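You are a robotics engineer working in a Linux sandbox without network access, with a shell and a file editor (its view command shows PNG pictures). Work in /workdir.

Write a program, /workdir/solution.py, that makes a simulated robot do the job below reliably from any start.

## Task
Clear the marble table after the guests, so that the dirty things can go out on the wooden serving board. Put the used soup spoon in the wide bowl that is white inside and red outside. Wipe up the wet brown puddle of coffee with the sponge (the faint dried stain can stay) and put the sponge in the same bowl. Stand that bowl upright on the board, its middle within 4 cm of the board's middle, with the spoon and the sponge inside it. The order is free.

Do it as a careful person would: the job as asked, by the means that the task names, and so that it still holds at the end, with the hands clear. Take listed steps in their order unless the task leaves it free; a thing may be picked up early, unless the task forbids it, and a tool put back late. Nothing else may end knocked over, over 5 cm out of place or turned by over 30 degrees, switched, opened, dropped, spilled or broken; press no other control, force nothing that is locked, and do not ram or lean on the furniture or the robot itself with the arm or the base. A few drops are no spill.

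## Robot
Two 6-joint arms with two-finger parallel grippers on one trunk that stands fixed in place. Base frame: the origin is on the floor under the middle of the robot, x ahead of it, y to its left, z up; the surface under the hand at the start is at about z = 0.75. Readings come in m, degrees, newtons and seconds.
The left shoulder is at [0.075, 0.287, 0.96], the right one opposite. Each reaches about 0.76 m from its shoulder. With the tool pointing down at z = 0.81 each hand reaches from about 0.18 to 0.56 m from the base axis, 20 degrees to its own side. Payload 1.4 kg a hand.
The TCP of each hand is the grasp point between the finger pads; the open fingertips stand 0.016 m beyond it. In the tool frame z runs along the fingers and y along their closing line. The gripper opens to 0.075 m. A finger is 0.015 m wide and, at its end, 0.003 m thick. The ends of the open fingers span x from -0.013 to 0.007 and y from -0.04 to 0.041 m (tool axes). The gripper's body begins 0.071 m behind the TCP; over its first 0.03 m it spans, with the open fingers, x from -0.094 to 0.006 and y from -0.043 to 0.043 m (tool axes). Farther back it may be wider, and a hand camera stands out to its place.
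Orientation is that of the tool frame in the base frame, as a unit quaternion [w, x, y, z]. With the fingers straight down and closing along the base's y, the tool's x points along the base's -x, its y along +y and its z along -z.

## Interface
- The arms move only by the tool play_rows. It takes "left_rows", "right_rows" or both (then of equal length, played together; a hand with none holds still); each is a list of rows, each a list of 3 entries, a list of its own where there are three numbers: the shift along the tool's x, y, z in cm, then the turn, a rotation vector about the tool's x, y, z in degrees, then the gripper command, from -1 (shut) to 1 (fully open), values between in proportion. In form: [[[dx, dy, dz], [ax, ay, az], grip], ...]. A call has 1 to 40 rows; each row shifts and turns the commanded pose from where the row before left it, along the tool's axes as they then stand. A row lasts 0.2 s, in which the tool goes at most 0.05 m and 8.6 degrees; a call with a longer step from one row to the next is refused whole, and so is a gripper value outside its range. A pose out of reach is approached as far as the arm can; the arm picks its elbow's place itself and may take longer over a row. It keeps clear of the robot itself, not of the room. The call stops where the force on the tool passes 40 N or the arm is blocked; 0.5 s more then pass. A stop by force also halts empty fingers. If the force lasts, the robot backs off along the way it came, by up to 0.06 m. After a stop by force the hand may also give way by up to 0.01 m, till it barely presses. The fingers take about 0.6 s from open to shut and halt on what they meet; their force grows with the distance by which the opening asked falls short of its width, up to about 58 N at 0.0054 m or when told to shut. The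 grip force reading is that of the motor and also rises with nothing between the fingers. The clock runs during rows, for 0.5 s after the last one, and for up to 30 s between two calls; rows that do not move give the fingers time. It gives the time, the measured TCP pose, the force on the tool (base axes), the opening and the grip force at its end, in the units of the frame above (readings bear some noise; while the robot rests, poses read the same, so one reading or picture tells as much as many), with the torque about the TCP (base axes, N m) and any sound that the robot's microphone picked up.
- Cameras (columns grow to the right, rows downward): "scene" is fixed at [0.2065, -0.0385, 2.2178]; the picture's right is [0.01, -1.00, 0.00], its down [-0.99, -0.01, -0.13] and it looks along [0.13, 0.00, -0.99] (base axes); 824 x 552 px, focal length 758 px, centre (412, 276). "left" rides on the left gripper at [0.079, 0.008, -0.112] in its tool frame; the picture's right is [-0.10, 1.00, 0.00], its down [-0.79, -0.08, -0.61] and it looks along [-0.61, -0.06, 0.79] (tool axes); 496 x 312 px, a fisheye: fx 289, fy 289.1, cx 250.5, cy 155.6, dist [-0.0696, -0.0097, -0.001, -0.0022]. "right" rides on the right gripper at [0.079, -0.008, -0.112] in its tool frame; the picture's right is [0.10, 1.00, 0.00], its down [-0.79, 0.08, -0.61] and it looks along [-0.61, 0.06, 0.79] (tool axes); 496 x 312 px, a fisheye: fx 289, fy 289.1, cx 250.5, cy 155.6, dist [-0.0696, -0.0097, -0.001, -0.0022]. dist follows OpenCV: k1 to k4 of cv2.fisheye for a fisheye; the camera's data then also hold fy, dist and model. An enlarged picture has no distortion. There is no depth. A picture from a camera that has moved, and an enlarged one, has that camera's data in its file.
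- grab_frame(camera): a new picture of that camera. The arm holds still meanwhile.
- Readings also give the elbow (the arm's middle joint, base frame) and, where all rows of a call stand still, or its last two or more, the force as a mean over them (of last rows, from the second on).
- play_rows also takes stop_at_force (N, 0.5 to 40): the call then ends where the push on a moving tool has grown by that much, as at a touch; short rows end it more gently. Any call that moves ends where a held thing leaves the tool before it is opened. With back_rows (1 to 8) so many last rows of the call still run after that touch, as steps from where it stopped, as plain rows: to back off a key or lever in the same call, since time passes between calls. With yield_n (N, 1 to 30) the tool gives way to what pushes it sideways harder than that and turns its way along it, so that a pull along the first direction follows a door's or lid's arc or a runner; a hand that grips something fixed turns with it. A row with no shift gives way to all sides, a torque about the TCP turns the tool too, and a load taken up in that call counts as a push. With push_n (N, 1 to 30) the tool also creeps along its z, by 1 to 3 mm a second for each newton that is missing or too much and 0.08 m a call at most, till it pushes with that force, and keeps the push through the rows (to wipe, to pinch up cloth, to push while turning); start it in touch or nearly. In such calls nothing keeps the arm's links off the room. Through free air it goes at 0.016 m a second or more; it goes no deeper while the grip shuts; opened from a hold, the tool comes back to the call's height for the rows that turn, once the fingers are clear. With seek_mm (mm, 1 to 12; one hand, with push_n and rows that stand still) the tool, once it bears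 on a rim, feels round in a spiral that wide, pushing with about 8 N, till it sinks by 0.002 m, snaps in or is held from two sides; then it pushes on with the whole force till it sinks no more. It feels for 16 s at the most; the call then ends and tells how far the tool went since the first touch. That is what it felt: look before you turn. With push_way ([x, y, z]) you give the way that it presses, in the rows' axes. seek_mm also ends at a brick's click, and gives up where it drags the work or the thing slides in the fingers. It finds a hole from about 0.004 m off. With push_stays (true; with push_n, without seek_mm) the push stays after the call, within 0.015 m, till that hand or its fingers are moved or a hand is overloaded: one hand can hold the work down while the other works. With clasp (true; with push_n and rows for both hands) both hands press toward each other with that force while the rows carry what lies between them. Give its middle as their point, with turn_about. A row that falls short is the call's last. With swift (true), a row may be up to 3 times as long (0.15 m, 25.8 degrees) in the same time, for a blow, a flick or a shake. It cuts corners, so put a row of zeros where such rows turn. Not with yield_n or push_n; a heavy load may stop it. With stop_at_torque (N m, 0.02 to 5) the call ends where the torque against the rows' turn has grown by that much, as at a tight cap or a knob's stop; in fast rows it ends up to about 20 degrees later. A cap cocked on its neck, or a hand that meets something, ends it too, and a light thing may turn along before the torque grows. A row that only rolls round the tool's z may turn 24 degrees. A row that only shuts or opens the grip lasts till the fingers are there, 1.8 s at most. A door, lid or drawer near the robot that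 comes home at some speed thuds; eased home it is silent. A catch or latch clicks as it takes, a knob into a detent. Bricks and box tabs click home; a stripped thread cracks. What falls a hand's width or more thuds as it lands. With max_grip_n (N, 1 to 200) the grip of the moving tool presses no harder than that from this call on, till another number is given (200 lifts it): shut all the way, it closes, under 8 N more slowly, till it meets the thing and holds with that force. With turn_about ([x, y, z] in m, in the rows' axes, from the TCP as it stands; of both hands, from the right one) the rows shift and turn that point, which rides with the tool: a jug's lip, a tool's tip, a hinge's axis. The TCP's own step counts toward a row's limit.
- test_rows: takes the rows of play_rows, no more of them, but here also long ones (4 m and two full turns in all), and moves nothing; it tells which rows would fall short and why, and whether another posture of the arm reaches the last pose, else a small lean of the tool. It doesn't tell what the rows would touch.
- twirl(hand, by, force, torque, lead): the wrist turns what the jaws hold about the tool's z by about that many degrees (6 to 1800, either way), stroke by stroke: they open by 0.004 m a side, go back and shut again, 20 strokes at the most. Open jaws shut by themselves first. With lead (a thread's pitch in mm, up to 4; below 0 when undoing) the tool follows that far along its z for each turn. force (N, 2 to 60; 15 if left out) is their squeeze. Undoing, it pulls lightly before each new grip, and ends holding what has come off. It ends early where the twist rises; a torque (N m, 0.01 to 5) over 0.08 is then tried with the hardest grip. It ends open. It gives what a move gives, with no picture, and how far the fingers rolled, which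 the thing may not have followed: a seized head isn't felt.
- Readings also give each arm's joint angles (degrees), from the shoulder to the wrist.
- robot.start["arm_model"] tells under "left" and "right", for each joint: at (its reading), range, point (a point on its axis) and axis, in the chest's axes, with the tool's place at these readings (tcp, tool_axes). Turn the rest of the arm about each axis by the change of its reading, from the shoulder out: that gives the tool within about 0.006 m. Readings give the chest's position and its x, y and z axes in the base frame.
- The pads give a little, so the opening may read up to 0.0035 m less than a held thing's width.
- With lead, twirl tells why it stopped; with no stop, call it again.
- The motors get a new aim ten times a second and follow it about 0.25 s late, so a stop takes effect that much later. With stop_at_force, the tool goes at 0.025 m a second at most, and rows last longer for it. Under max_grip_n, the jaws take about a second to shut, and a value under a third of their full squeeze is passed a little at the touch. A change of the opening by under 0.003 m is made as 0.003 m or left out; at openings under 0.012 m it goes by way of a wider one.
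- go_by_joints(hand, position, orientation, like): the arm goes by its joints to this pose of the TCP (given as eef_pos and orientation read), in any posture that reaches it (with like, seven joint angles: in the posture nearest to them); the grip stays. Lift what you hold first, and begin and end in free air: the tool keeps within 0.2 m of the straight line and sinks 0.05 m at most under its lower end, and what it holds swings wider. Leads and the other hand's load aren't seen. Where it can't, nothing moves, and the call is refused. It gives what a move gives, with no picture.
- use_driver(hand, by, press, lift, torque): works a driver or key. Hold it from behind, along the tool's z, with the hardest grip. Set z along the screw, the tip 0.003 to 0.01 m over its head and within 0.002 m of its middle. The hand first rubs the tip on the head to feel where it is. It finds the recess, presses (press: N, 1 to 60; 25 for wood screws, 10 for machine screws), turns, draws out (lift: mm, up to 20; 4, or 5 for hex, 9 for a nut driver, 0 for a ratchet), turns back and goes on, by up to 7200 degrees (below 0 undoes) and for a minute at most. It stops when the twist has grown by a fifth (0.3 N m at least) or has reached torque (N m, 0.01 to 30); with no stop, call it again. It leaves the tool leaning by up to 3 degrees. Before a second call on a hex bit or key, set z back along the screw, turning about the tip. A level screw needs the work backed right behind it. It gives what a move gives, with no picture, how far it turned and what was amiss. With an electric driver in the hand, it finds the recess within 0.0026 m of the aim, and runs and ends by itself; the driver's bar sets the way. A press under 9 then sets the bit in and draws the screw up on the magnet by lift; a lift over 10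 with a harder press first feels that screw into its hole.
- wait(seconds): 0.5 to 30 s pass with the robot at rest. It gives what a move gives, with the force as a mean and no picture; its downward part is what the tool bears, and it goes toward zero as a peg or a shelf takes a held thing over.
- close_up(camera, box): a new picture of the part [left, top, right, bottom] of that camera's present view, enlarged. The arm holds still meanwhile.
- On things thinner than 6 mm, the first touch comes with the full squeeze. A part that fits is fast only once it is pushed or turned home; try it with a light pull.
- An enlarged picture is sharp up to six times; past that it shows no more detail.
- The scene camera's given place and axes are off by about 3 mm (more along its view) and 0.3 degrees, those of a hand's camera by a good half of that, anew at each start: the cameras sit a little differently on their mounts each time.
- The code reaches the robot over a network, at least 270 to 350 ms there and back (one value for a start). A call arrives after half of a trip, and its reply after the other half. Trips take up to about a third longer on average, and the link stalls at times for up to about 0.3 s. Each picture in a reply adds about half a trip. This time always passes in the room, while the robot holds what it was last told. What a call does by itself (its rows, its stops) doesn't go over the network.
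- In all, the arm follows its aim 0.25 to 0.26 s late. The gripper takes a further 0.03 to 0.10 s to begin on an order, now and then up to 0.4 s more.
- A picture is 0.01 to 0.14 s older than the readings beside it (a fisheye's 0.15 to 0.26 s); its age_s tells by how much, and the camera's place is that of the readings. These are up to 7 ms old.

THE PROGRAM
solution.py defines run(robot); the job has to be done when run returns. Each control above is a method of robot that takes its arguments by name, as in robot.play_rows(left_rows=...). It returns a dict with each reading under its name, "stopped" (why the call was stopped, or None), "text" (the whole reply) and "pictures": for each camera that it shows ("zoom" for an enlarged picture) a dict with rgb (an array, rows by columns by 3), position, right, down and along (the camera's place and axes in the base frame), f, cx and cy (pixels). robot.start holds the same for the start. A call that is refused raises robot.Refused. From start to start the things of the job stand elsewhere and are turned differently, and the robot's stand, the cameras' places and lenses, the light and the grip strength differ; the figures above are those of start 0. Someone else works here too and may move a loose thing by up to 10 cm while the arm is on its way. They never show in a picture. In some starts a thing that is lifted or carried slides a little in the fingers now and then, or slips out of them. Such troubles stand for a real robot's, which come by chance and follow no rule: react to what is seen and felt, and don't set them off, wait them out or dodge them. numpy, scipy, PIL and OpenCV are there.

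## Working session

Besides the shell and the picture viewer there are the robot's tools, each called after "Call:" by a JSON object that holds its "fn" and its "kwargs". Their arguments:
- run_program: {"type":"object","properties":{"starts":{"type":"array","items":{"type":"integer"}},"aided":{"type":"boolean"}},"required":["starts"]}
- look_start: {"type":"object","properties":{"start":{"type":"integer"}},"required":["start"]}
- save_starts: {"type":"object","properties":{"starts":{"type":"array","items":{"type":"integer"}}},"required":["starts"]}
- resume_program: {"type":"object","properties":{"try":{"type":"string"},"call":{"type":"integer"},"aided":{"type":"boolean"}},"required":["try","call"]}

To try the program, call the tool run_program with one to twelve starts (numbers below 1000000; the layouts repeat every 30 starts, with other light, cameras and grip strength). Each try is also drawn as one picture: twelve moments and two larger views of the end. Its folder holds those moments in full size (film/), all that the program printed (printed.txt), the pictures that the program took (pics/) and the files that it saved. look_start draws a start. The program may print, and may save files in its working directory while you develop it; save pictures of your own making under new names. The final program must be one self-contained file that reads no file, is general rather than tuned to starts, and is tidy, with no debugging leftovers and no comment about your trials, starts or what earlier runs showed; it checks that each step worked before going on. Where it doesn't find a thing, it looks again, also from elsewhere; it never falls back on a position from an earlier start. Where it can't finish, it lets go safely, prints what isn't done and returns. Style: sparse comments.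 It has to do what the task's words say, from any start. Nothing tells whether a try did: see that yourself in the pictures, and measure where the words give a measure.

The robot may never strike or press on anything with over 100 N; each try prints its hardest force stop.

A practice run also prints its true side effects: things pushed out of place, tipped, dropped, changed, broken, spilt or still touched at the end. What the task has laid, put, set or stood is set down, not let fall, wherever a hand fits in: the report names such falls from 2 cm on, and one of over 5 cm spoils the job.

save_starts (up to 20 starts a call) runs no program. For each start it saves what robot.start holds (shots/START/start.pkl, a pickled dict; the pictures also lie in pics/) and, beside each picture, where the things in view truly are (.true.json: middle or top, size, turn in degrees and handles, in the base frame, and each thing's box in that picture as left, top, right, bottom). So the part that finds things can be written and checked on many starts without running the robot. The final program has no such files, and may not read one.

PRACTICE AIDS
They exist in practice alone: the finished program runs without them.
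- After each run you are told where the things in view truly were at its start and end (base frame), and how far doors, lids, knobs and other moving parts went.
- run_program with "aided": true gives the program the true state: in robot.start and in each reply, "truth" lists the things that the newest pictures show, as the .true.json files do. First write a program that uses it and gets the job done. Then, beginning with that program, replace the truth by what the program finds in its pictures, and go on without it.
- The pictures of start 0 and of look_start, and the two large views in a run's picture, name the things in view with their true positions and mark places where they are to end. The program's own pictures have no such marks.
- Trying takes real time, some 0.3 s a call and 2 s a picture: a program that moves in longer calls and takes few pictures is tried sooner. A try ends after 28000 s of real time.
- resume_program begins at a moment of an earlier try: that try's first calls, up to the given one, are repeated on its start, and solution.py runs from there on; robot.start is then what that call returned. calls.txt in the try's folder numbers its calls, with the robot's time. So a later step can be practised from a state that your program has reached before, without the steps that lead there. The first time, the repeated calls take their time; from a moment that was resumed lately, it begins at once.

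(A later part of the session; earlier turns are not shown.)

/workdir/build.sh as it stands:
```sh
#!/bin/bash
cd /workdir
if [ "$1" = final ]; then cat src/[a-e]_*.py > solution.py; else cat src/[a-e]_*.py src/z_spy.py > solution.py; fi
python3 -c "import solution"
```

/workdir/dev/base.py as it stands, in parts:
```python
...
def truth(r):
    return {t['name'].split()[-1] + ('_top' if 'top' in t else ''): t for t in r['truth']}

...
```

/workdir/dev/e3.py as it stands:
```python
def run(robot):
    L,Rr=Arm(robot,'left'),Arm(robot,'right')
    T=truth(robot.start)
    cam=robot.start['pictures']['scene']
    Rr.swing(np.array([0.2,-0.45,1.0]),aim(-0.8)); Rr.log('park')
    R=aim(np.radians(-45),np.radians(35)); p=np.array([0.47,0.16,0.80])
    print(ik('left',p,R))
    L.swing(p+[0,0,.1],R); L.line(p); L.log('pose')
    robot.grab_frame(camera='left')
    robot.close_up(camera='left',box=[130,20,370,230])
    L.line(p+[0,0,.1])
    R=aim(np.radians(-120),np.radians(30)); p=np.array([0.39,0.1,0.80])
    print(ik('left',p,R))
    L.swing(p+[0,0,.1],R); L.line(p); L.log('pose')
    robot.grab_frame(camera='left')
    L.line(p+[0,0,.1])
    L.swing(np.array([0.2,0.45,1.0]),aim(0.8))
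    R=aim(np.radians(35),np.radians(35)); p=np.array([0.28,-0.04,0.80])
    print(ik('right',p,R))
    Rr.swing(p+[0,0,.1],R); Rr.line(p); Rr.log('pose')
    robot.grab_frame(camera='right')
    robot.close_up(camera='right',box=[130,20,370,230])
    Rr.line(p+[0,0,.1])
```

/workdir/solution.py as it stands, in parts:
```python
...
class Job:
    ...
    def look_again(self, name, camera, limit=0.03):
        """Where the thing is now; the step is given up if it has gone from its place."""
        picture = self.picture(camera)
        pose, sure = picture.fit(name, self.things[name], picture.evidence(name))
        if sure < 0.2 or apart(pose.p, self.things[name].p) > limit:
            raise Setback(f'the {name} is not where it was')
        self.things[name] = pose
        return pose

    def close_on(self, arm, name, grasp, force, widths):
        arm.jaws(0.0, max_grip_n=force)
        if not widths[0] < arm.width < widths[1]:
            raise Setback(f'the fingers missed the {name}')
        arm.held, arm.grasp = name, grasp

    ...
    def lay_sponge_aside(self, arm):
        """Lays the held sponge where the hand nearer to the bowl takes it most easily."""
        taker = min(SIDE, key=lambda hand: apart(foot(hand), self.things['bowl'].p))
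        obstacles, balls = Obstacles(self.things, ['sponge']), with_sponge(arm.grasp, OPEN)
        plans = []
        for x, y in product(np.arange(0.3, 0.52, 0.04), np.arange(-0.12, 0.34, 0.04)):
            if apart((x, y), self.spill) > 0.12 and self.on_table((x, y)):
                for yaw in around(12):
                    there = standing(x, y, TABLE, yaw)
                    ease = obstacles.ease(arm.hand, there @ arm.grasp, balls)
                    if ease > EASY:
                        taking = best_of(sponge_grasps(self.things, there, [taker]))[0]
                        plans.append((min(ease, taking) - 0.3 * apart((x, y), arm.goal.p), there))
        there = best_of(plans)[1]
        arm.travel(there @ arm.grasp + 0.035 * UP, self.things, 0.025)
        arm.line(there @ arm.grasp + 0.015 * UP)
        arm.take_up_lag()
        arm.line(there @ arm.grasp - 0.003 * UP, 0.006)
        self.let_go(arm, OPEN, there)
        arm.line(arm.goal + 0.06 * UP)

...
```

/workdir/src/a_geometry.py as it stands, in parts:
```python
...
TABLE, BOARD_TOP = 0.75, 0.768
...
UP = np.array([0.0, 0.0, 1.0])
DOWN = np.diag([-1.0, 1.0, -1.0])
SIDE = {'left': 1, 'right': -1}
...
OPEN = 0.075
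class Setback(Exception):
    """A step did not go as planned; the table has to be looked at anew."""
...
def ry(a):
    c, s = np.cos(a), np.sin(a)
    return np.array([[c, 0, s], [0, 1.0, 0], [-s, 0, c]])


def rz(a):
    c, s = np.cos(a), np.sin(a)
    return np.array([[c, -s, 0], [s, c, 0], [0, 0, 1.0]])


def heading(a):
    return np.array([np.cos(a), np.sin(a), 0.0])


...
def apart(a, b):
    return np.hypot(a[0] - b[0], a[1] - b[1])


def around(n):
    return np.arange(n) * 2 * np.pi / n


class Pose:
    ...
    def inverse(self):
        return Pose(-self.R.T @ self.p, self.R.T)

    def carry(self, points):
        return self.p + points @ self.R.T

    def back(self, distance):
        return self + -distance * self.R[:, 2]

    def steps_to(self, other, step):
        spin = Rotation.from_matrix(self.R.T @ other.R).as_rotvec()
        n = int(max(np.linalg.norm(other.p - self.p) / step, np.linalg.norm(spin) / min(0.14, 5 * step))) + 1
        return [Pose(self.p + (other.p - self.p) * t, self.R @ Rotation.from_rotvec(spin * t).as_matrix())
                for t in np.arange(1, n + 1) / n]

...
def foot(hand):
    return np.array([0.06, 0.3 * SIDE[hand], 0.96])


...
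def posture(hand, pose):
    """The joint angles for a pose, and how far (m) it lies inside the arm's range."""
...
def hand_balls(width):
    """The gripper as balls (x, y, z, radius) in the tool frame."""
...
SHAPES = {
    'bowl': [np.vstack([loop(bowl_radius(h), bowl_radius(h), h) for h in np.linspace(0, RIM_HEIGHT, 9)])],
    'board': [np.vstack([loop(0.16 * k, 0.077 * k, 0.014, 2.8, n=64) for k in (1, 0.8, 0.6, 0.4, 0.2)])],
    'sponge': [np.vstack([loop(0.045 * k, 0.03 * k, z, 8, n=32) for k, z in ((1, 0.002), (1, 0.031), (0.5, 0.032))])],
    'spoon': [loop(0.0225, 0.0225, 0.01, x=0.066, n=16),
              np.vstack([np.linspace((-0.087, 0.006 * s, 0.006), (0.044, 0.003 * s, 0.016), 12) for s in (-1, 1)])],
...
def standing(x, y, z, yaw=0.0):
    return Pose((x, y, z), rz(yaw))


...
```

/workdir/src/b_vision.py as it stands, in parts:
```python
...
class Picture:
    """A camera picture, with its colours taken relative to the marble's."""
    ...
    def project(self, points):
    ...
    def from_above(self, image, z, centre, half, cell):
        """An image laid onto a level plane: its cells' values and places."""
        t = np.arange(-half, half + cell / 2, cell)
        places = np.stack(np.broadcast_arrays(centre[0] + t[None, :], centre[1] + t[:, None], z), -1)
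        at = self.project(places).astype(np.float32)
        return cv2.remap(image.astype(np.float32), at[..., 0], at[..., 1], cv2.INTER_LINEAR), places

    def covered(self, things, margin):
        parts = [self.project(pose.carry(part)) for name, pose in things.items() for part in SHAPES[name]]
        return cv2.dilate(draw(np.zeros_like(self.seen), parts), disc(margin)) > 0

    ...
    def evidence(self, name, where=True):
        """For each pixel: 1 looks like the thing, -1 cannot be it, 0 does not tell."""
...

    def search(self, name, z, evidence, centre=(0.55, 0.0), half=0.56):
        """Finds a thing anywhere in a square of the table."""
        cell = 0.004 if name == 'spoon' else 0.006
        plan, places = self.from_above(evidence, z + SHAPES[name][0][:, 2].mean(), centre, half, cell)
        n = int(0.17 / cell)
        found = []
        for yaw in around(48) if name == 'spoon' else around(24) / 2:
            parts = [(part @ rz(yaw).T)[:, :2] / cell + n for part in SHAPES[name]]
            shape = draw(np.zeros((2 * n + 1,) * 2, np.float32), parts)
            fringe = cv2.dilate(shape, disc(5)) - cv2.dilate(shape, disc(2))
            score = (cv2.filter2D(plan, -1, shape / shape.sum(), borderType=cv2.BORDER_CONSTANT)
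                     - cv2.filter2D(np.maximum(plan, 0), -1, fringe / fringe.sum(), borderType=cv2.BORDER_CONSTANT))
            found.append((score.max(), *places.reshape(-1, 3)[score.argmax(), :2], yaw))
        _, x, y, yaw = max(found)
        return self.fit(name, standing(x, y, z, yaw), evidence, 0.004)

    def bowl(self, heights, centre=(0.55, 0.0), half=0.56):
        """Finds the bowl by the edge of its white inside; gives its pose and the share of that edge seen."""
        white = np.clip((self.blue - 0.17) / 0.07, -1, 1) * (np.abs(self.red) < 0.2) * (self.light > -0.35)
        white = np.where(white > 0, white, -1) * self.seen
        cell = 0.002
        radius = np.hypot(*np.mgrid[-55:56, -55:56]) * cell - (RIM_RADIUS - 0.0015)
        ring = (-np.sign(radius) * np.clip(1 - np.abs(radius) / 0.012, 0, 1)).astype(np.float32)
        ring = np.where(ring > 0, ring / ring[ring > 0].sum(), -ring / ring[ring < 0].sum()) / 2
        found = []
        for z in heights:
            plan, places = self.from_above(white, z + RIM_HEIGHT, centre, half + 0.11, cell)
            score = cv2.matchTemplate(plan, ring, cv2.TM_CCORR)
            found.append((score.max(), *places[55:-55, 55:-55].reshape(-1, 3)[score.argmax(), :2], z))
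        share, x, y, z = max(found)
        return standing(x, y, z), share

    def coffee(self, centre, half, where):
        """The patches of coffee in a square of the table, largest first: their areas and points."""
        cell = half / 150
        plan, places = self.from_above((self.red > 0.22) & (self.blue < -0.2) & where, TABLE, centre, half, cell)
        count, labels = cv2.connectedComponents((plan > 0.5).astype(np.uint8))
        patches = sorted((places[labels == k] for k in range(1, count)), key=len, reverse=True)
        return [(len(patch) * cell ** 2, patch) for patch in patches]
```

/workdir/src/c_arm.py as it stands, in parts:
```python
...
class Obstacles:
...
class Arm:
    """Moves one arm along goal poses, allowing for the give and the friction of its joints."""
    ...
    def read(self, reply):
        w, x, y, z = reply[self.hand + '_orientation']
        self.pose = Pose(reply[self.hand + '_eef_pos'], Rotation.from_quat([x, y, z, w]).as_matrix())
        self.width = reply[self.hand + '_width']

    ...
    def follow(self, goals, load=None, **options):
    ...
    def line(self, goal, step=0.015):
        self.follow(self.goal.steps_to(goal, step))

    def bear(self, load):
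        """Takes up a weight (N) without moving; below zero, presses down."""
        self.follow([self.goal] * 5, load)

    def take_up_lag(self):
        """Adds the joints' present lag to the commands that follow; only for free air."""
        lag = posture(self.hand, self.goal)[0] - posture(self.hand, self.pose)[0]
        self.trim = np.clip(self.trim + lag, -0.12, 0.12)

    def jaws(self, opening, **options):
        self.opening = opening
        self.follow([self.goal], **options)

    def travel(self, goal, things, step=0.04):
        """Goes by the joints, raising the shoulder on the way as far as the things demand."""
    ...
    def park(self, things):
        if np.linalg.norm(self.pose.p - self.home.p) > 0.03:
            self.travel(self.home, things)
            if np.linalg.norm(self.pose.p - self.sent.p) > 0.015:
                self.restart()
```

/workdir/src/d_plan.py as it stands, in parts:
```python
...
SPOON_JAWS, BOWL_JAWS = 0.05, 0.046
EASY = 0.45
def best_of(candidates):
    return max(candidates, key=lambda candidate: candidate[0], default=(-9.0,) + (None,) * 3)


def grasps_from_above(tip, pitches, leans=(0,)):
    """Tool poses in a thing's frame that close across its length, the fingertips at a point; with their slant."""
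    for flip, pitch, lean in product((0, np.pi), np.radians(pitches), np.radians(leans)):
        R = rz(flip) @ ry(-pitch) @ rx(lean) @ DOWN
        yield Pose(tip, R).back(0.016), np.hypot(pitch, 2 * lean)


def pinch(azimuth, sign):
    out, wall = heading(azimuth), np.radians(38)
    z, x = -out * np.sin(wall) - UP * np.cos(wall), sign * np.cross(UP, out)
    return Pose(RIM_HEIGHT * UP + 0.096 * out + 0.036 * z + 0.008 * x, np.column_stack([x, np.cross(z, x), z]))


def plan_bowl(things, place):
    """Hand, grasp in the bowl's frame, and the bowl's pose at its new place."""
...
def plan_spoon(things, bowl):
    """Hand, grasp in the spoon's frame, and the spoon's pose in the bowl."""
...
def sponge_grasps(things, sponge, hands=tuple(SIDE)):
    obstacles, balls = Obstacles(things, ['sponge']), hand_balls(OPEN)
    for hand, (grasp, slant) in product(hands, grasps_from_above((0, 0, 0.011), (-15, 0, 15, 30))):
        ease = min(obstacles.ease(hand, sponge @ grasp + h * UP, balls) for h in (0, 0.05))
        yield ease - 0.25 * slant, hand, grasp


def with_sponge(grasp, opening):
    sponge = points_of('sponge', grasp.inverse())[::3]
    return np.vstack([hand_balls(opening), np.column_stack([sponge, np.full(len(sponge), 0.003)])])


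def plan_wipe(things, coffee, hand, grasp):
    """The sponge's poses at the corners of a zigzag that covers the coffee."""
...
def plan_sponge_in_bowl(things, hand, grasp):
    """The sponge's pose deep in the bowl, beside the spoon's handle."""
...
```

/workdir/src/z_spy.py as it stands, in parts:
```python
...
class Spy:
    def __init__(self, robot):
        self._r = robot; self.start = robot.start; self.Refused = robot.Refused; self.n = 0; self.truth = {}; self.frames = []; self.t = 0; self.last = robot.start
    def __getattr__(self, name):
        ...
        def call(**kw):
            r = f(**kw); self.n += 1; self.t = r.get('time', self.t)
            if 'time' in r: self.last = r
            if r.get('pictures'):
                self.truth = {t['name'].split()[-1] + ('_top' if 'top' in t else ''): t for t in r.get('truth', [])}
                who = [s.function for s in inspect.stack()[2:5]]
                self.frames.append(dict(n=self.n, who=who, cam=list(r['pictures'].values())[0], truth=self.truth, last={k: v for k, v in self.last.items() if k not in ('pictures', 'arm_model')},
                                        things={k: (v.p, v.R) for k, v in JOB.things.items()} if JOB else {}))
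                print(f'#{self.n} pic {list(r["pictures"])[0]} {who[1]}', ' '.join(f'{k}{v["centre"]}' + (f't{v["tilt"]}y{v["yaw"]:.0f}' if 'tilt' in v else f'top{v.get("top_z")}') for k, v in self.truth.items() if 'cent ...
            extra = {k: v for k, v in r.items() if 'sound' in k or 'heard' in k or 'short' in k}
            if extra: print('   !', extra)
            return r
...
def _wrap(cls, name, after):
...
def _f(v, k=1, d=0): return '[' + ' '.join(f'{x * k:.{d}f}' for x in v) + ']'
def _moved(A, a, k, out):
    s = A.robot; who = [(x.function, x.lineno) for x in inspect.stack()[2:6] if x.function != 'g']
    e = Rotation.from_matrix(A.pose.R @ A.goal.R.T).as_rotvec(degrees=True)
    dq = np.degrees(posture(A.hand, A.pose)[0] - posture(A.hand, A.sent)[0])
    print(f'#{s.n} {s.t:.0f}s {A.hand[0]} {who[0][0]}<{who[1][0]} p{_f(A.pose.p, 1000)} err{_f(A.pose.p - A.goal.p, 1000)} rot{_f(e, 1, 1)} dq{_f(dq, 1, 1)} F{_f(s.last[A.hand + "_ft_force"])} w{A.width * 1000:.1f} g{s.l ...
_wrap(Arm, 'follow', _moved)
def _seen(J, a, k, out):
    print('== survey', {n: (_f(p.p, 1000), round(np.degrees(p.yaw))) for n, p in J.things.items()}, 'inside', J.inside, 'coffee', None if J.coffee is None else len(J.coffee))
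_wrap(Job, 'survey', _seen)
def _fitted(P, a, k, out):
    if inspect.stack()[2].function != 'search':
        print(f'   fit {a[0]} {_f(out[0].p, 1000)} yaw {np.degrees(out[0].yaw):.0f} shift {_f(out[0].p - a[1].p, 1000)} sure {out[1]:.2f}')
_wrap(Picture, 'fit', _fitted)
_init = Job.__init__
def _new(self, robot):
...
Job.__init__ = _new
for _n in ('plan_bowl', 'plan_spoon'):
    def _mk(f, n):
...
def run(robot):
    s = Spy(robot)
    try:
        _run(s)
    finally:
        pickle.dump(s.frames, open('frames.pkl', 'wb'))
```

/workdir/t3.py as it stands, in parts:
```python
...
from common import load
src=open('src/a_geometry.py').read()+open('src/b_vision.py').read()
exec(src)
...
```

View /workdir/view/z.png

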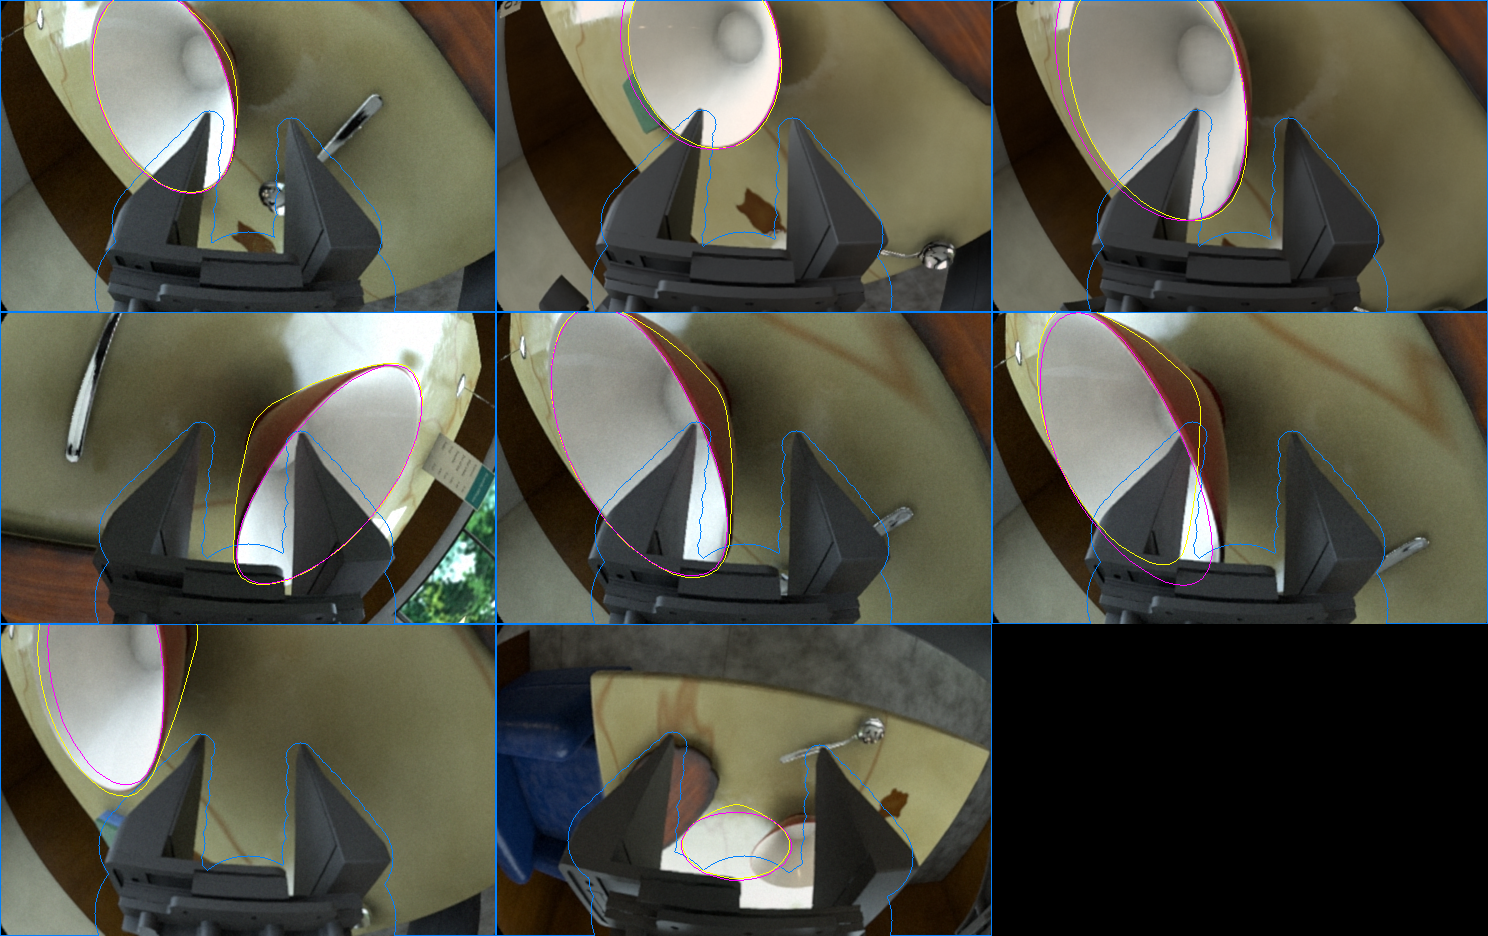

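```bash
cd /workdir && python3 - <<'E'
s=open('src/b_vision.py').read()
s=s.replace('''    def search(self, name, z, evidence, centre=(0.55, 0.0), half=0.56):
        """Finds a thing anywhere in a square of the table."""
        cell = 0.004 if name == 'spoon' else 0.006
        plan, places = self.from_above(evidence, z + SHAPES[name][0][:, 2].mean(), centre, half, cell)
        n = int(0.17 / cell)
        found = []
        for yaw in around(48) if name == 'spoon' else around(24) / 2:
''','''    def search(self, name, z, evidence, centre=(0.55, 0.0), half=0.45, yaws=None):
        """Finds a thing whose middle lies in a square of the table."""
        cell, n = {'spoon': (0.003, 36), 'sponge': (0.004, 20), 'board': (0.006, 33)}[name]
        plan, places = self.from_above(evidence, z + SHAPES[name][0][:, 2].mean(), centre, half + n * cell, cell)
        found = []
        for yaw in yaws if yaws is not None else around(60) if name == 'spoon' else around(24) / 2:
''')
s=s.replace('''            score = (cv2.filter2D(plan, -1, shape / shape.sum(), borderType=cv2.BORDER_CONSTANT)
                     - cv2.filter2D(np.maximum(plan, 0), -1, fringe / fringe.sum(), borderType=cv2.BORDER_CONSTANT))
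            found.append((score.max(), *places.reshape(-1, 3)[score.argmax(), :2], yaw))
''','''            score = (cv2.matchTemplate(plan, shape / shape.sum(), cv2.TM_CCORR)
                     - cv2.matchTemplate(np.maximum(plan, 0), fringe / fringe.sum(), cv2.TM_CCORR))
            found.append((score.max(), *places[n:-n, n:-n].reshape(-1, 3)[score.argmax(), :2], yaw))
''')
s=s.replace("def bowl(self, heights, centre=(0.55, 0.0), half=0.56)","def bowl(self, heights, centre=(0.55, 0.0), half=0.45)")
open('src/b_vision.py','w').write(s)

s=open('src/c_arm.py').read()
s=s.replace('''    def jaws(self''','''    def touch_down(self, goal):
        """Feels for what lies at or just under the goal; gives the pose of first touch."""
        for depth in (0.003, 0.008, 0.013, 0.018):
            self.line(goal + -depth * UP, 0.006)
            if self.pose.p[2] - self.goal.p[2] > 0.0045:
                break
        return self.goal + (self.pose.p[2] - self.goal.p[2]) * UP

    def jaws(self''')
open('src/c_arm.py','w').write(s)

s=open('src/d_plan.py').read()
s=s.replace("np.radians(38)","np.radians(35)")
s=s.replace("grasps_from_above((0, 0, 0.011), (-15, 0, 15, 30))","grasps_from_above((0, 0, 0.009), (-15, 0, 15, 30))")
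s+='''

def plan_drag(things, is_free):
    """Hand, the pose of its shut fingers on the sponge, and the shift that brings the sponge within reach."""
    sponge = things['sponge']
    hand = min(SIDE, key=lambda hand: apart(foot(hand), sponge.p))
    obstacles, balls = Obstacles(things, ['sponge']), hand_balls(0.0)
    azimuth = np.arctan2(*(sponge.p - foot(hand))[1::-1])
    shifts = [-d * heading(azimuth + a) for d, a in product(np.arange(0.04, 0.27, 0.02), np.linspace(-0.9, 0.9, 7))]
    shifts = [(best_of(sponge_grasps(things, sponge + shift, [hand]))[0] - 1.5 * np.linalg.norm(shift), shift)
              for shift in shifts if is_free(sponge.p + shift)
              and all(obstacles.tree.query(sponge.p + shift * t)[0] > 0.06 for t in (0.4, 0.7, 1))]
    gain, shift = best_of(shifts)[:2]
    plans = []
    for roll, tilt in product(np.radians([-90, -60, 60, 90]), np.radians([20, 30, 40, 50, 60])) if gain > 0 else ():
        press = Pose(sponge.p + 0.032 * UP, rz(azimuth) @ ry(-tilt) @ rz(roll) @ DOWN).back(0.016)
        ease = min(obstacles.ease(hand, press + move, balls) for move in (0, 0.05 * UP, shift / 2, shift))
        plans.append((ease - 0.2 * tilt, hand, sponge.inverse() @ press, shift))
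    return best_of(plans)
'''
open('src/d_plan.py','w').write(s)
E
cat > src/e_job.py <<'E'


# ---------------------------------------------------------------- the job

SURE = {'bowl': 0.4, 'board': 0.5, 'sponge': 0.55, 'spoon': 0.45}
BOWL_WEIGHT = 5.0


class Job:
    def __init__(self, robot):
        self.robot = robot
        self.arms = {hand: Arm(robot, hand) for hand in SIDE}
        self.things, self.inside = {}, set()
        self.spill, self.coffee = None, None

    def in_the_way(self):
        return [arm.balls() for arm in self.arms.values()]

    def picture(self, camera):
        return Picture(self.robot.grab_frame(camera=camera)['pictures'][camera], self.in_the_way())

    def enlarged(self, scene, point, half):
        corners = scene.project(point + np.array([[x, y, 0] for x, y in product((-half, half), repeat=2)]))
        box = np.clip([corners.min(0), corners.max(0)], 0, scene.rgb.shape[1::-1]).astype(int).ravel().tolist()
        return Picture(self.robot.close_up(camera='scene', box=box)['pictures']['zoom'], self.in_the_way())

    def survey(self):
        for arm in self.arms.values():
            arm.park(self.things)
        scene = self.picture('scene')
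        table = scene.table()
        things = {}
        for name in ('board', 'sponge'):
            pose, sure = scene.search(name, TABLE, scene.evidence(name, table))
            if sure > SURE[name]:
                things[name] = pose
        bowl, sure = scene.bowl([TABLE + 0.009])
        things['bowl'] = bowl = scene.bowl([self.support(things, bowl)], bowl.p, 0.02)[0]
        bare = table & ~scene.covered(things, 3)
        pose, sure = scene.search('spoon', TABLE, scene.evidence('spoon', bare))
        if sure > SURE['spoon']:
            things['spoon'] = pose
            self.inside.discard('spoon')
        elif 'spoon' in self.inside:
            things['spoon'] = self.things['spoon'] + (bowl.p - self.things['bowl'].p)
        if apart(things['sponge'].p, bowl.p) < 0.06:
            self.inside.add('sponge')
        self.things = things
        self.on_table = lambda p: scene.from_above(table, TABLE, p, 0.075, 0.015)[0].min() > 0.5
        if self.spill is None:
            area, patch = scene.coffee((0.5, 0.0), 0.45, bare)[0]
            self.spill = patch.mean(0)
        close = self.enlarged(scene, self.spill, 0.1)
        patches = [patch for area, patch in close.coffee(self.spill, 0.12, ~close.covered(things, 12)) if area > 8e-6]
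        self.coffee = np.vstack(patches) if patches else None
        self.enlarged(scene, bowl.p + 0.07 * UP, 0.11)

    @staticmethod
    def support(things, pose):
        if 'board' not in things:
            return TABLE
        x, y, _ = things['board'].inverse().carry(pose.p)
        return BOARD_TOP if abs(x / 0.16) ** 2.8 + abs(y / 0.077) ** 2.8 < 1 else TABLE

    def is_free(self, point):
        return apart(point, self.spill) > 0.11 and self.on_table(point)

    def sight(self, arm, name, expected, half):
        """Where the hand's own camera sees a thing, which may differ by centimetres from the scene camera."""
        picture = self.picture(arm.hand)
        if name == 'bowl':
            heights = self.things['bowl'].p[2] + np.arange(-0.012, 0.013, 0.004)
            pose, sure = picture.bowl(heights, expected.p, half)
            return Pose(pose.p, expected.R) if sure > 0.15 else None
        yaws = expected.yaw + np.radians(np.arange(-24, 25, 6))
        pose, sure = picture.search(name, expected.p[2], picture.evidence(name), expected.p, half, yaws)
        return pose if sure > SURE[name] else None

    def approach(self, arm, name, grasp, opening, way, distances):
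        """Comes up to a thing in stages, aiming anew by the hand's camera at each."""
        pose = self.things[name]
        arm.opening = opening
        arm.travel(pose @ grasp + (distances[0] + 0.03) * way, self.things)
        for distance, half in zip(distances, (0.045, 0.02)):
            arm.line(pose @ grasp + distance * way)
            arm.take_up_lag()
            pose = self.sight(arm, name, pose, half)
            if pose is None or posture(arm.hand, pose @ grasp)[1] < 0:
                raise Setback(f'the {name} is not where it was')
        return pose

    def close_on(self, arm, name, grasp, force, widths):
        arm.jaws(0.0, max_grip_n=force)
        if not widths[0] < arm.width < widths[1]:
            raise Setback(f'the fingers missed the {name}')
        arm.held, arm.grasp = name, grasp

    def let_go(self, arm, opening, there):
        self.things[arm.held] = there
        arm.held = None
        arm.jaws(opening, max_grip_n=200)

    def move_bowl(self, place):
        ease, hand, grasp, there = plan_bowl(self.things, place)
        arm = self.arms[hand]
        bowl = self.approach(arm, 'bowl', grasp, BOWL_JAWS, -(self.things['bowl'] @ grasp).R[:, 2], (0.085, 0.06))
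        offset = bowl.p - self.things['bowl'].p
        arm.line(bowl @ grasp, 0.012)
        self.close_on(arm, 'bowl', grasp, 200, (0.003, 0.02))
        self.picture(hand)
        arm.bear(BOWL_WEIGHT)
        there, width = there + offset, arm.width
        height = BOARD_TOP + 0.028 + offset[2]
        start, end = Pose((*bowl.p[:2], height), bowl.R), Pose((*there.p[:2], height), there.R)
        arm.line(start @ grasp, 0.008)
        arm.take_up_lag()
        for pose in start.steps_to(end, 0.05):
            slid = np.clip(12 * (arm.width - width - 0.0004), 0, 0.03)
            arm.line(pose @ grasp + slid * UP, 0.0125)
        self.picture('scene')
        arm.trim = np.zeros(6)
        arm.line(there @ grasp + 0.005 * UP, 0.006)
        arm.follow([there @ grasp] * 6, 0.0)
        self.let_go(arm, BOWL_JAWS, there + -offset)
        arm.line(arm.goal.back(0.1))

    def lower_into_bowl(self, arm, there, opening):
        """Brings the held thing to its pose in the bowl, as the hand's camera sees the bowl, and lets go."""
        bowl = self.things['bowl']
        arm.travel(there @ arm.grasp + 0.1 * UP, self.things, 0.025)
        arm.line(there @ arm.grasp + 0.075 * UP)
        arm.take_up_lag()
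        self.picture('scene')
        seen = self.sight(arm, 'bowl', bowl, 0.045) or bowl
        goal = there @ arm.grasp + (seen.p - bowl.p)
        arm.line(goal + 0.03 * UP, 0.012)
        arm.take_up_lag()
        self.sight(arm, 'bowl', seen, 0.02)
        arm.line(goal, 0.006)
        self.picture(arm.hand)
        self.let_go(arm, opening, there)
        self.picture(arm.hand)
        arm.line(goal + 0.1 * UP, 0.012)

    def put_spoon(self):
        ease, hand, grasp, there = plan_spoon(self.things, self.things['bowl'])
        arm = self.arms[hand]
        spoon = self.approach(arm, 'spoon', grasp, SPOON_JAWS, UP, (0.05, 0.025))
        arm.line(arm.touch_down(spoon @ grasp) + -0.002 * UP)
        self.picture(hand)
        self.close_on(arm, 'spoon', grasp, 25, (0.0015, 0.016))
        arm.line(arm.goal + 0.04 * UP, 0.01)
        self.picture(hand)
        self.lower_into_bowl(arm, there, 0.028)
        self.inside.add('spoon')

    def take_sponge(self, hand, grasp):
        arm = self.arms[hand]
        sponge = self.approach(arm, 'sponge', grasp, OPEN, UP, (0.06, 0.035))
        touch = arm.touch_down(sponge @ grasp + -0.009 * UP)
        arm.trim = np.zeros(6)
        arm.line(touch + 0.009 * UP)
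        arm.take_up_lag()
        arm.line(arm.goal)
        self.picture(hand)
        self.close_on(arm, 'sponge', grasp, 12, (0.006, 0.062))
        offset = arm.goal.p - (self.things['sponge'] @ grasp).p
        arm.line(arm.goal + 0.035 * UP, 0.01)
        self.picture(hand)
        return arm, offset

    def lay_sponge_aside(self, arm, offset):
        """Lays the held sponge where the hand nearer to the bowl takes it most easily."""
        taker = min(SIDE, key=lambda hand: apart(foot(hand), self.things['bowl'].p))
        obstacles, balls = Obstacles(self.things, ['sponge']), with_sponge(arm.grasp, OPEN)
        plans = []
        for x, y in product(np.arange(0.3, 0.52, 0.04), np.arange(-0.12, 0.34, 0.04)):
            for yaw in around(12) if self.is_free((x, y)) else ():
                there = standing(x, y, TABLE, yaw)
                ease = obstacles.ease(arm.hand, there @ arm.grasp, balls)
                if ease > EASY:
                    taking = best_of(sponge_grasps(self.things, there, [taker]))[0]
                    plans.append((min(ease, taking) - 0.3 * apart((x, y), arm.goal.p), there))
        there = best_of(plans)[1]
        goal = there @ arm.grasp + offset
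        arm.travel(goal + 0.035 * UP, self.things, 0.025)
        arm.line(goal + 0.015 * UP)
        arm.take_up_lag()
        arm.line(goal + -0.003 * UP, 0.006)
        self.let_go(arm, OPEN, there)
        arm.line(goal + 0.06 * UP)

    def wipe(self):
        plans = [(min(ease, plan[0]), hand, grasp, plan[1])
                 for ease, hand, grasp in sponge_grasps(self.things, self.things['sponge']) if ease > EASY
                 for plan in [plan_wipe(self.things, self.coffee, hand, grasp)]]
        ease, hand, grasp, corners = best_of(plans)
        if ease < EASY:
            return self.draw_sponge_near()
        arm, offset = self.take_sponge(hand, grasp)
        corners = [corner @ grasp + offset for corner in corners]
        arm.travel(corners[0] + 0.035 * UP, self.things, 0.025)
        arm.line(corners[0] + 0.015 * UP)
        arm.take_up_lag()
        arm.line(corners[0], 0.006)
        arm.bear(-5.0)
        for corner in corners[1:]:
            arm.line(corner, 0.012)
        self.picture(hand)
        arm.bear(0.0)
        arm.line(arm.goal + 0.035 * UP, 0.01)
        self.lay_sponge_aside(arm, offset)

    def put_sponge(self):
        plans = [(min(ease, plan[0]), hand, grasp, plan[1])
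                 for ease, hand, grasp in sponge_grasps(self.things, self.things['sponge']) if ease > EASY
                 for plan in [plan_sponge_in_bowl(self.things, hand, grasp)]]
        ease, hand, grasp, there = best_of(plans)
        arm, offset = self.take_sponge(hand, grasp)
        self.lower_into_bowl(arm, there, 0.068)

    def draw_sponge_near(self):
        ease, hand, press, shift = plan_drag(self.things, self.is_free)
        arm = self.arms[hand]
        goal = self.approach(arm, 'sponge', press, 0.0, UP, (0.03,)) @ press
        arm.line(goal, 0.008)
        arm.bear(-3.5)
        self.picture(hand)
        arm.line(goal + shift, 0.01)
        self.picture(hand)
        arm.bear(0.0)
        arm.line(arm.goal + 0.05 * UP)
        self.things['sponge'] += shift

    def step(self):
        board, bowl = self.things['board'], self.things['bowl']
        if apart(board.p, bowl.p) > 0.02:
            self.move_bowl((*board.p[:2], BOARD_TOP))
        elif 'spoon' not in self.inside:
            self.put_spoon()
        elif self.coffee is not None:
            self.wipe()
        elif 'sponge' not in self.inside:
            self.put_sponge()
        else:
            return True


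def run(robot):
    job = Job(robot)
    for _ in range(9):
        job.survey()
        try:
            if job.step():
                return
        except Setback as e:
            print('SETBACK', e)
            for arm in job.arms.values():
                if arm.pose.p[2] < 0.9:
                    arm.held = None
                    arm.jaws(max(arm.opening, 0.04))
                    arm.line(arm.goal.back(0.07))
E
python3 - <<'E'
s=open('/workdir/src/z_spy.py').read()
a=s.index("def _fitted"); b=s.index("_init = Job")
s=s[:a]+'''def _found(P, a, k, out):
    if inspect.stack()[2].function != 'survey':
        print(f'   found {_f(out[0].p, 1000)} yaw {np.degrees(out[0].yaw):.0f} shift {_f(out[0].p[:2] - np.array(a[-3 if isinstance(a[0], str) and len(a) > 5 else -2])[:2], 1000)} sure {out[1]:.2f}')
    else:
        J = inspect.stack()[2].frame.f_locals['self']; J.sure = getattr(J, 'sure', {}); J.sure[a[0] if isinstance(a[0], str) else 'bowl'] = round(float(out[1]), 2)
_wrap(Picture, 'search', _found)
_wrap(Picture, 'bowl', _found)
'''+s[b:]
s=s.replace("None if J.coffee is None else len(J.coffee))","None if J.coffee is None else len(J.coffee), getattr(J, 'sure', ''))")
s=s.replace("('plan_bowl', 'plan_spoon')","('plan_bowl', 'plan_spoon', 'plan_drag')")
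s=s.replace("""                print(f'#{self.n} pic {list(r["pictures"])[0]} {who[1]}', ' '.join(f'{k}{v["centre"]}' + (f't{v["tilt"]}y{v["yaw"]:.0f}' if 'tilt' in v else f'top{v.get("top_z")}') for k, v in self.truth.items() if 'centre' in v).replace(', ', ','))
""","""                now = {k: f'{k}{_f(v["centre"], 1000)}' + (f't{v["tilt"]}y{v["yaw"]:.0f}' if 'tilt' in v else f'top{v.get("top_z")}') for k, v in self.truth.items() if 'centre' in v}
                new = [v for k, v in now.items() if self.shown.get(k) != v]; self.shown.update(now)
                print(f'#{self.n} pic {list(r["pictures"])[0]} {who[1]}', *new)
""").replace("self.t = 0;","self.t = 0; self.shown = {};")
s=s.replace(""" dq{_f(dq, 1, 1)}""","")
s=s.replace("""    finally:
""","""    finally:
        print('\\n' + '.' * 2500)
""")
open('/workdir/src/z_spy.py','w').write(s)
E
./build.sh
```

```text
(no output)
```

```bash
cd /workdir && ls && wc -l src/*.py && cat build.sh && cat src/a_geometry.py
```

```text
build.sh
common.py
dev
kin.py
last.sh
lib.py
mont.py
ov.py
pics
runs
shots
solution.py
src
start0
t1.py
t2.py
t3.py
t4.py
t5.py
t6.py
view
  160 src/a_geometry.py
  138 src/b_vision.py
  126 src/c_arm.py
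  127 src/d_plan.py
  262 src/e_job.py
   71 src/z_spy.py
  884 total
#!/bin/bash
cd /workdir
if [ "$1" = final ]; then cat src/[a-e]_*.py > solution.py; else cat src/[a-e]_*.py src/z_spy.py > solution.py; fi
python3 -c "import solution"
"""Clears the table: spoon and sponge into the bowl, puddle wiped up, bowl onto the board."""
from itertools import product

import cv2
import numpy as np
from scipy.spatial import cKDTree
from scipy.spatial.transform import Rotation

TABLE, BOARD_TOP = 0.75, 0.768
RIM_RADIUS, RIM_HEIGHT = 0.095, 0.085
UP = np.array([0.0, 0.0, 1.0])
DOWN = np.diag([-1.0, 1.0, -1.0])
SIDE = {'left': 1, 'right': -1}
UPPER, FORE, FORE_BEND = 0.264, np.hypot(0.245, 0.06), np.arctan2(0.06, 0.245)
WRIST, HAND = 0.074, np.array([0.044, 0.0, 0.1663])
Q_MIN = np.radians([-148, -88, 2, -88, -88, -118])
Q_MAX = np.radians([173, 118, 175, 88, 88, 118])
STIFFNESS = np.array([80.0, 80.0, 80.0, 10.0, 10.0, 10.0])
OPEN = 0.075


class Setback(Exception):
    """A step did not go as planned; the table has to be looked at anew."""


# ---------------------------------------------------------------- geometry

def rx(a):
    c, s = np.cos(a), np.sin(a)
    return np.array([[1.0, 0, 0], [0, c, -s], [0, s, c]])


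def ry(a):
    c, s = np.cos(a), np.sin(a)
    return np.array([[c, 0, s], [0, 1.0, 0], [-s, 0, c]])


def rz(a):
    c, s = np.cos(a), np.sin(a)
    return np.array([[c, -s, 0], [s, c, 0], [0, 0, 1.0]])


def heading(a):
    return np.array([np.cos(a), np.sin(a), 0.0])


def wrap(a):
    return (a + np.pi) % (2 * np.pi) - np.pi


def apart(a, b):
    return np.hypot(a[0] - b[0], a[1] - b[1])


def around(n):
    return np.arange(n) * 2 * np.pi / n


class Pose:
    def __init__(self, p, R):
        self.p, self.R = np.array(p, float), R

    def __matmul__(self, other):
        return Pose(self.p + self.R @ other.p, self.R @ other.R)

    def __add__(self, shift):
        return Pose(self.p + shift, self.R)

    def inverse(self):
        return Pose(-self.R.T @ self.p, self.R.T)

    def carry(self, points):
        return self.p + points @ self.R.T

    def back(self, distance):
        return self + -distance * self.R[:, 2]

    def steps_to(self, other, step):
        spin = Rotation.from_matrix(self.R.T @ other.R).as_rotvec()
        n = int(max(np.linalg.norm(other.p - self.p) / step, np.linalg.norm(spin) / min(0.14, 5 * step))) + 1
        return [Pose(self.p + (other.p - self.p) * t, self.R @ Rotation.from_rotvec(spin * t).as_matrix())
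                for t in np.arange(1, n + 1) / n]

    @property
    def yaw(self):
        return np.arctan2(self.R[1, 0], self.R[0, 0])


def foot(hand):
    return np.array([0.06, 0.3 * SIDE[hand], 0.96])


def links(hand, q):
    """The elbow, the two joints of the wrist and the tool's pose."""
    fore = q[1] + q[2] - np.pi / 2
    pitch = fore + q[3]
    chain = [[0.02, 0, 0] + UPPER * ry(q[1])[:, 2], FORE * ry(fore - FORE_BEND)[:, 0], WRIST * ry(pitch)[:, 0]]
    joints = foot(hand) + np.cumsum(chain, 0) @ rz(q[0]).T
    R = rz(q[0]) @ ry(pitch - np.pi / 2) @ rx(q[4]) @ rz(q[5]) @ DOWN
    return joints, Pose(joints[2] + R @ HAND, R)


def posture(hand, pose):
    """The joint angles for a pose, and how far (m) it lies inside the arm's range."""
    w = pose.p - pose.R @ HAND - foot(hand)
    swing = np.arctan2(w[1], w[0])
    M = rz(-swing) @ pose.R @ DOWN
    pitch = np.arctan2(M[0, 2], M[2, 2]) + np.pi / 2
    r, z = np.hypot(w[0], w[1]) - 0.02 - WRIST * np.cos(pitch), w[2] + WRIST * np.sin(pitch)
    d = np.hypot(r, z)
    inner, rise, tilt = np.clip([(UPPER ** 2 + FORE ** 2 - d * d) / (2 * UPPER * FORE),
                                 (UPPER ** 2 + d * d - FORE ** 2) / (2 * UPPER * d), -M[1, 2]], -1, 1)
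    shoulder, elbow = np.arctan2(r, z) - np.arccos(rise), np.pi - np.arccos(inner) + FORE_BEND
    q = np.array([swing, shoulder, elbow, wrap(pitch - shoulder - elbow + np.pi / 2),
                  np.arcsin(tilt), np.arctan2(M[1, 0], M[1, 1])])
    return q, min(UPPER + FORE - d, 0.2 * np.minimum(q - Q_MIN, Q_MAX - q).min())


def hand_balls(width):
    """The gripper as balls (x, y, z, radius) in the tool frame."""
    rods = [((-0.044, 0, -0.1, 0.032), (-0.044, 0, -0.175, 0.042), 4),
            ((0.0, 0, -0.12, 0.012), (0.088, 0, -0.118, 0.02), 5)]
    rods += [((-0.078, y, -0.074, 0.018), (-0.008, y, -0.074, 0.018), 4) for y in (-0.029, 0, 0.029)]
    rods += [((0.001, s * (width / 2 + 0.001), 0.012, 0.004), (x, s * (width / 2 + 0.014), -0.048, 0.014), 8)
             for s in (-1, 1) for x in (-0.005, -0.032, -0.06)]
    return np.vstack([np.linspace(*rod) for rod in rods])


def arm_balls(hand, q, in_hand):
    joints, tool = links(hand, q)
    arm = np.vstack([np.linspace(joints[0], joints[1], 8), joints[1:].mean(0)])
    return np.vstack([tool.carry(in_hand[:, :3]), arm]), np.r_[in_hand[:, 3], np.full(len(arm), 0.042)]


def loop(a, b, z, power=2.0, x=0.0, n=40):
    c, s = np.cos(around(n)), np.sin(around(n))
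    r = (np.abs(c / a) ** power + np.abs(s / b) ** power) ** (-1 / power)
    return np.column_stack([x + r * c, r * s, np.full(n, z)])


def bowl_radius(height):
    return np.interp(height, [0, 0.008, 0.02, 0.04, 0.06, RIM_HEIGHT], [0.031, 0.032, 0.046, 0.064, 0.079, RIM_RADIUS])


# Each thing is a list of convex parts, given by points round the middle of its underside.
SHAPES = {
    'bowl': [np.vstack([loop(bowl_radius(h), bowl_radius(h), h) for h in np.linspace(0, RIM_HEIGHT, 9)])],
    'board': [np.vstack([loop(0.16 * k, 0.077 * k, 0.014, 2.8, n=64) for k in (1, 0.8, 0.6, 0.4, 0.2)])],
    'sponge': [np.vstack([loop(0.045 * k, 0.03 * k, z, 8, n=32) for k, z in ((1, 0.002), (1, 0.031), (0.5, 0.032))])],
    'spoon': [loop(0.0225, 0.0225, 0.01, x=0.066, n=16),
              np.vstack([np.linspace((-0.087, 0.006 * s, 0.006), (0.044, 0.003 * s, 0.016), 12) for s in (-1, 1)])],
}


def standing(x, y, z, yaw=0.0):
    return Pose((x, y, z), rz(yaw))


def points_of(name, pose):
    return pose.carry(np.vstack(SHAPES[name]))
```

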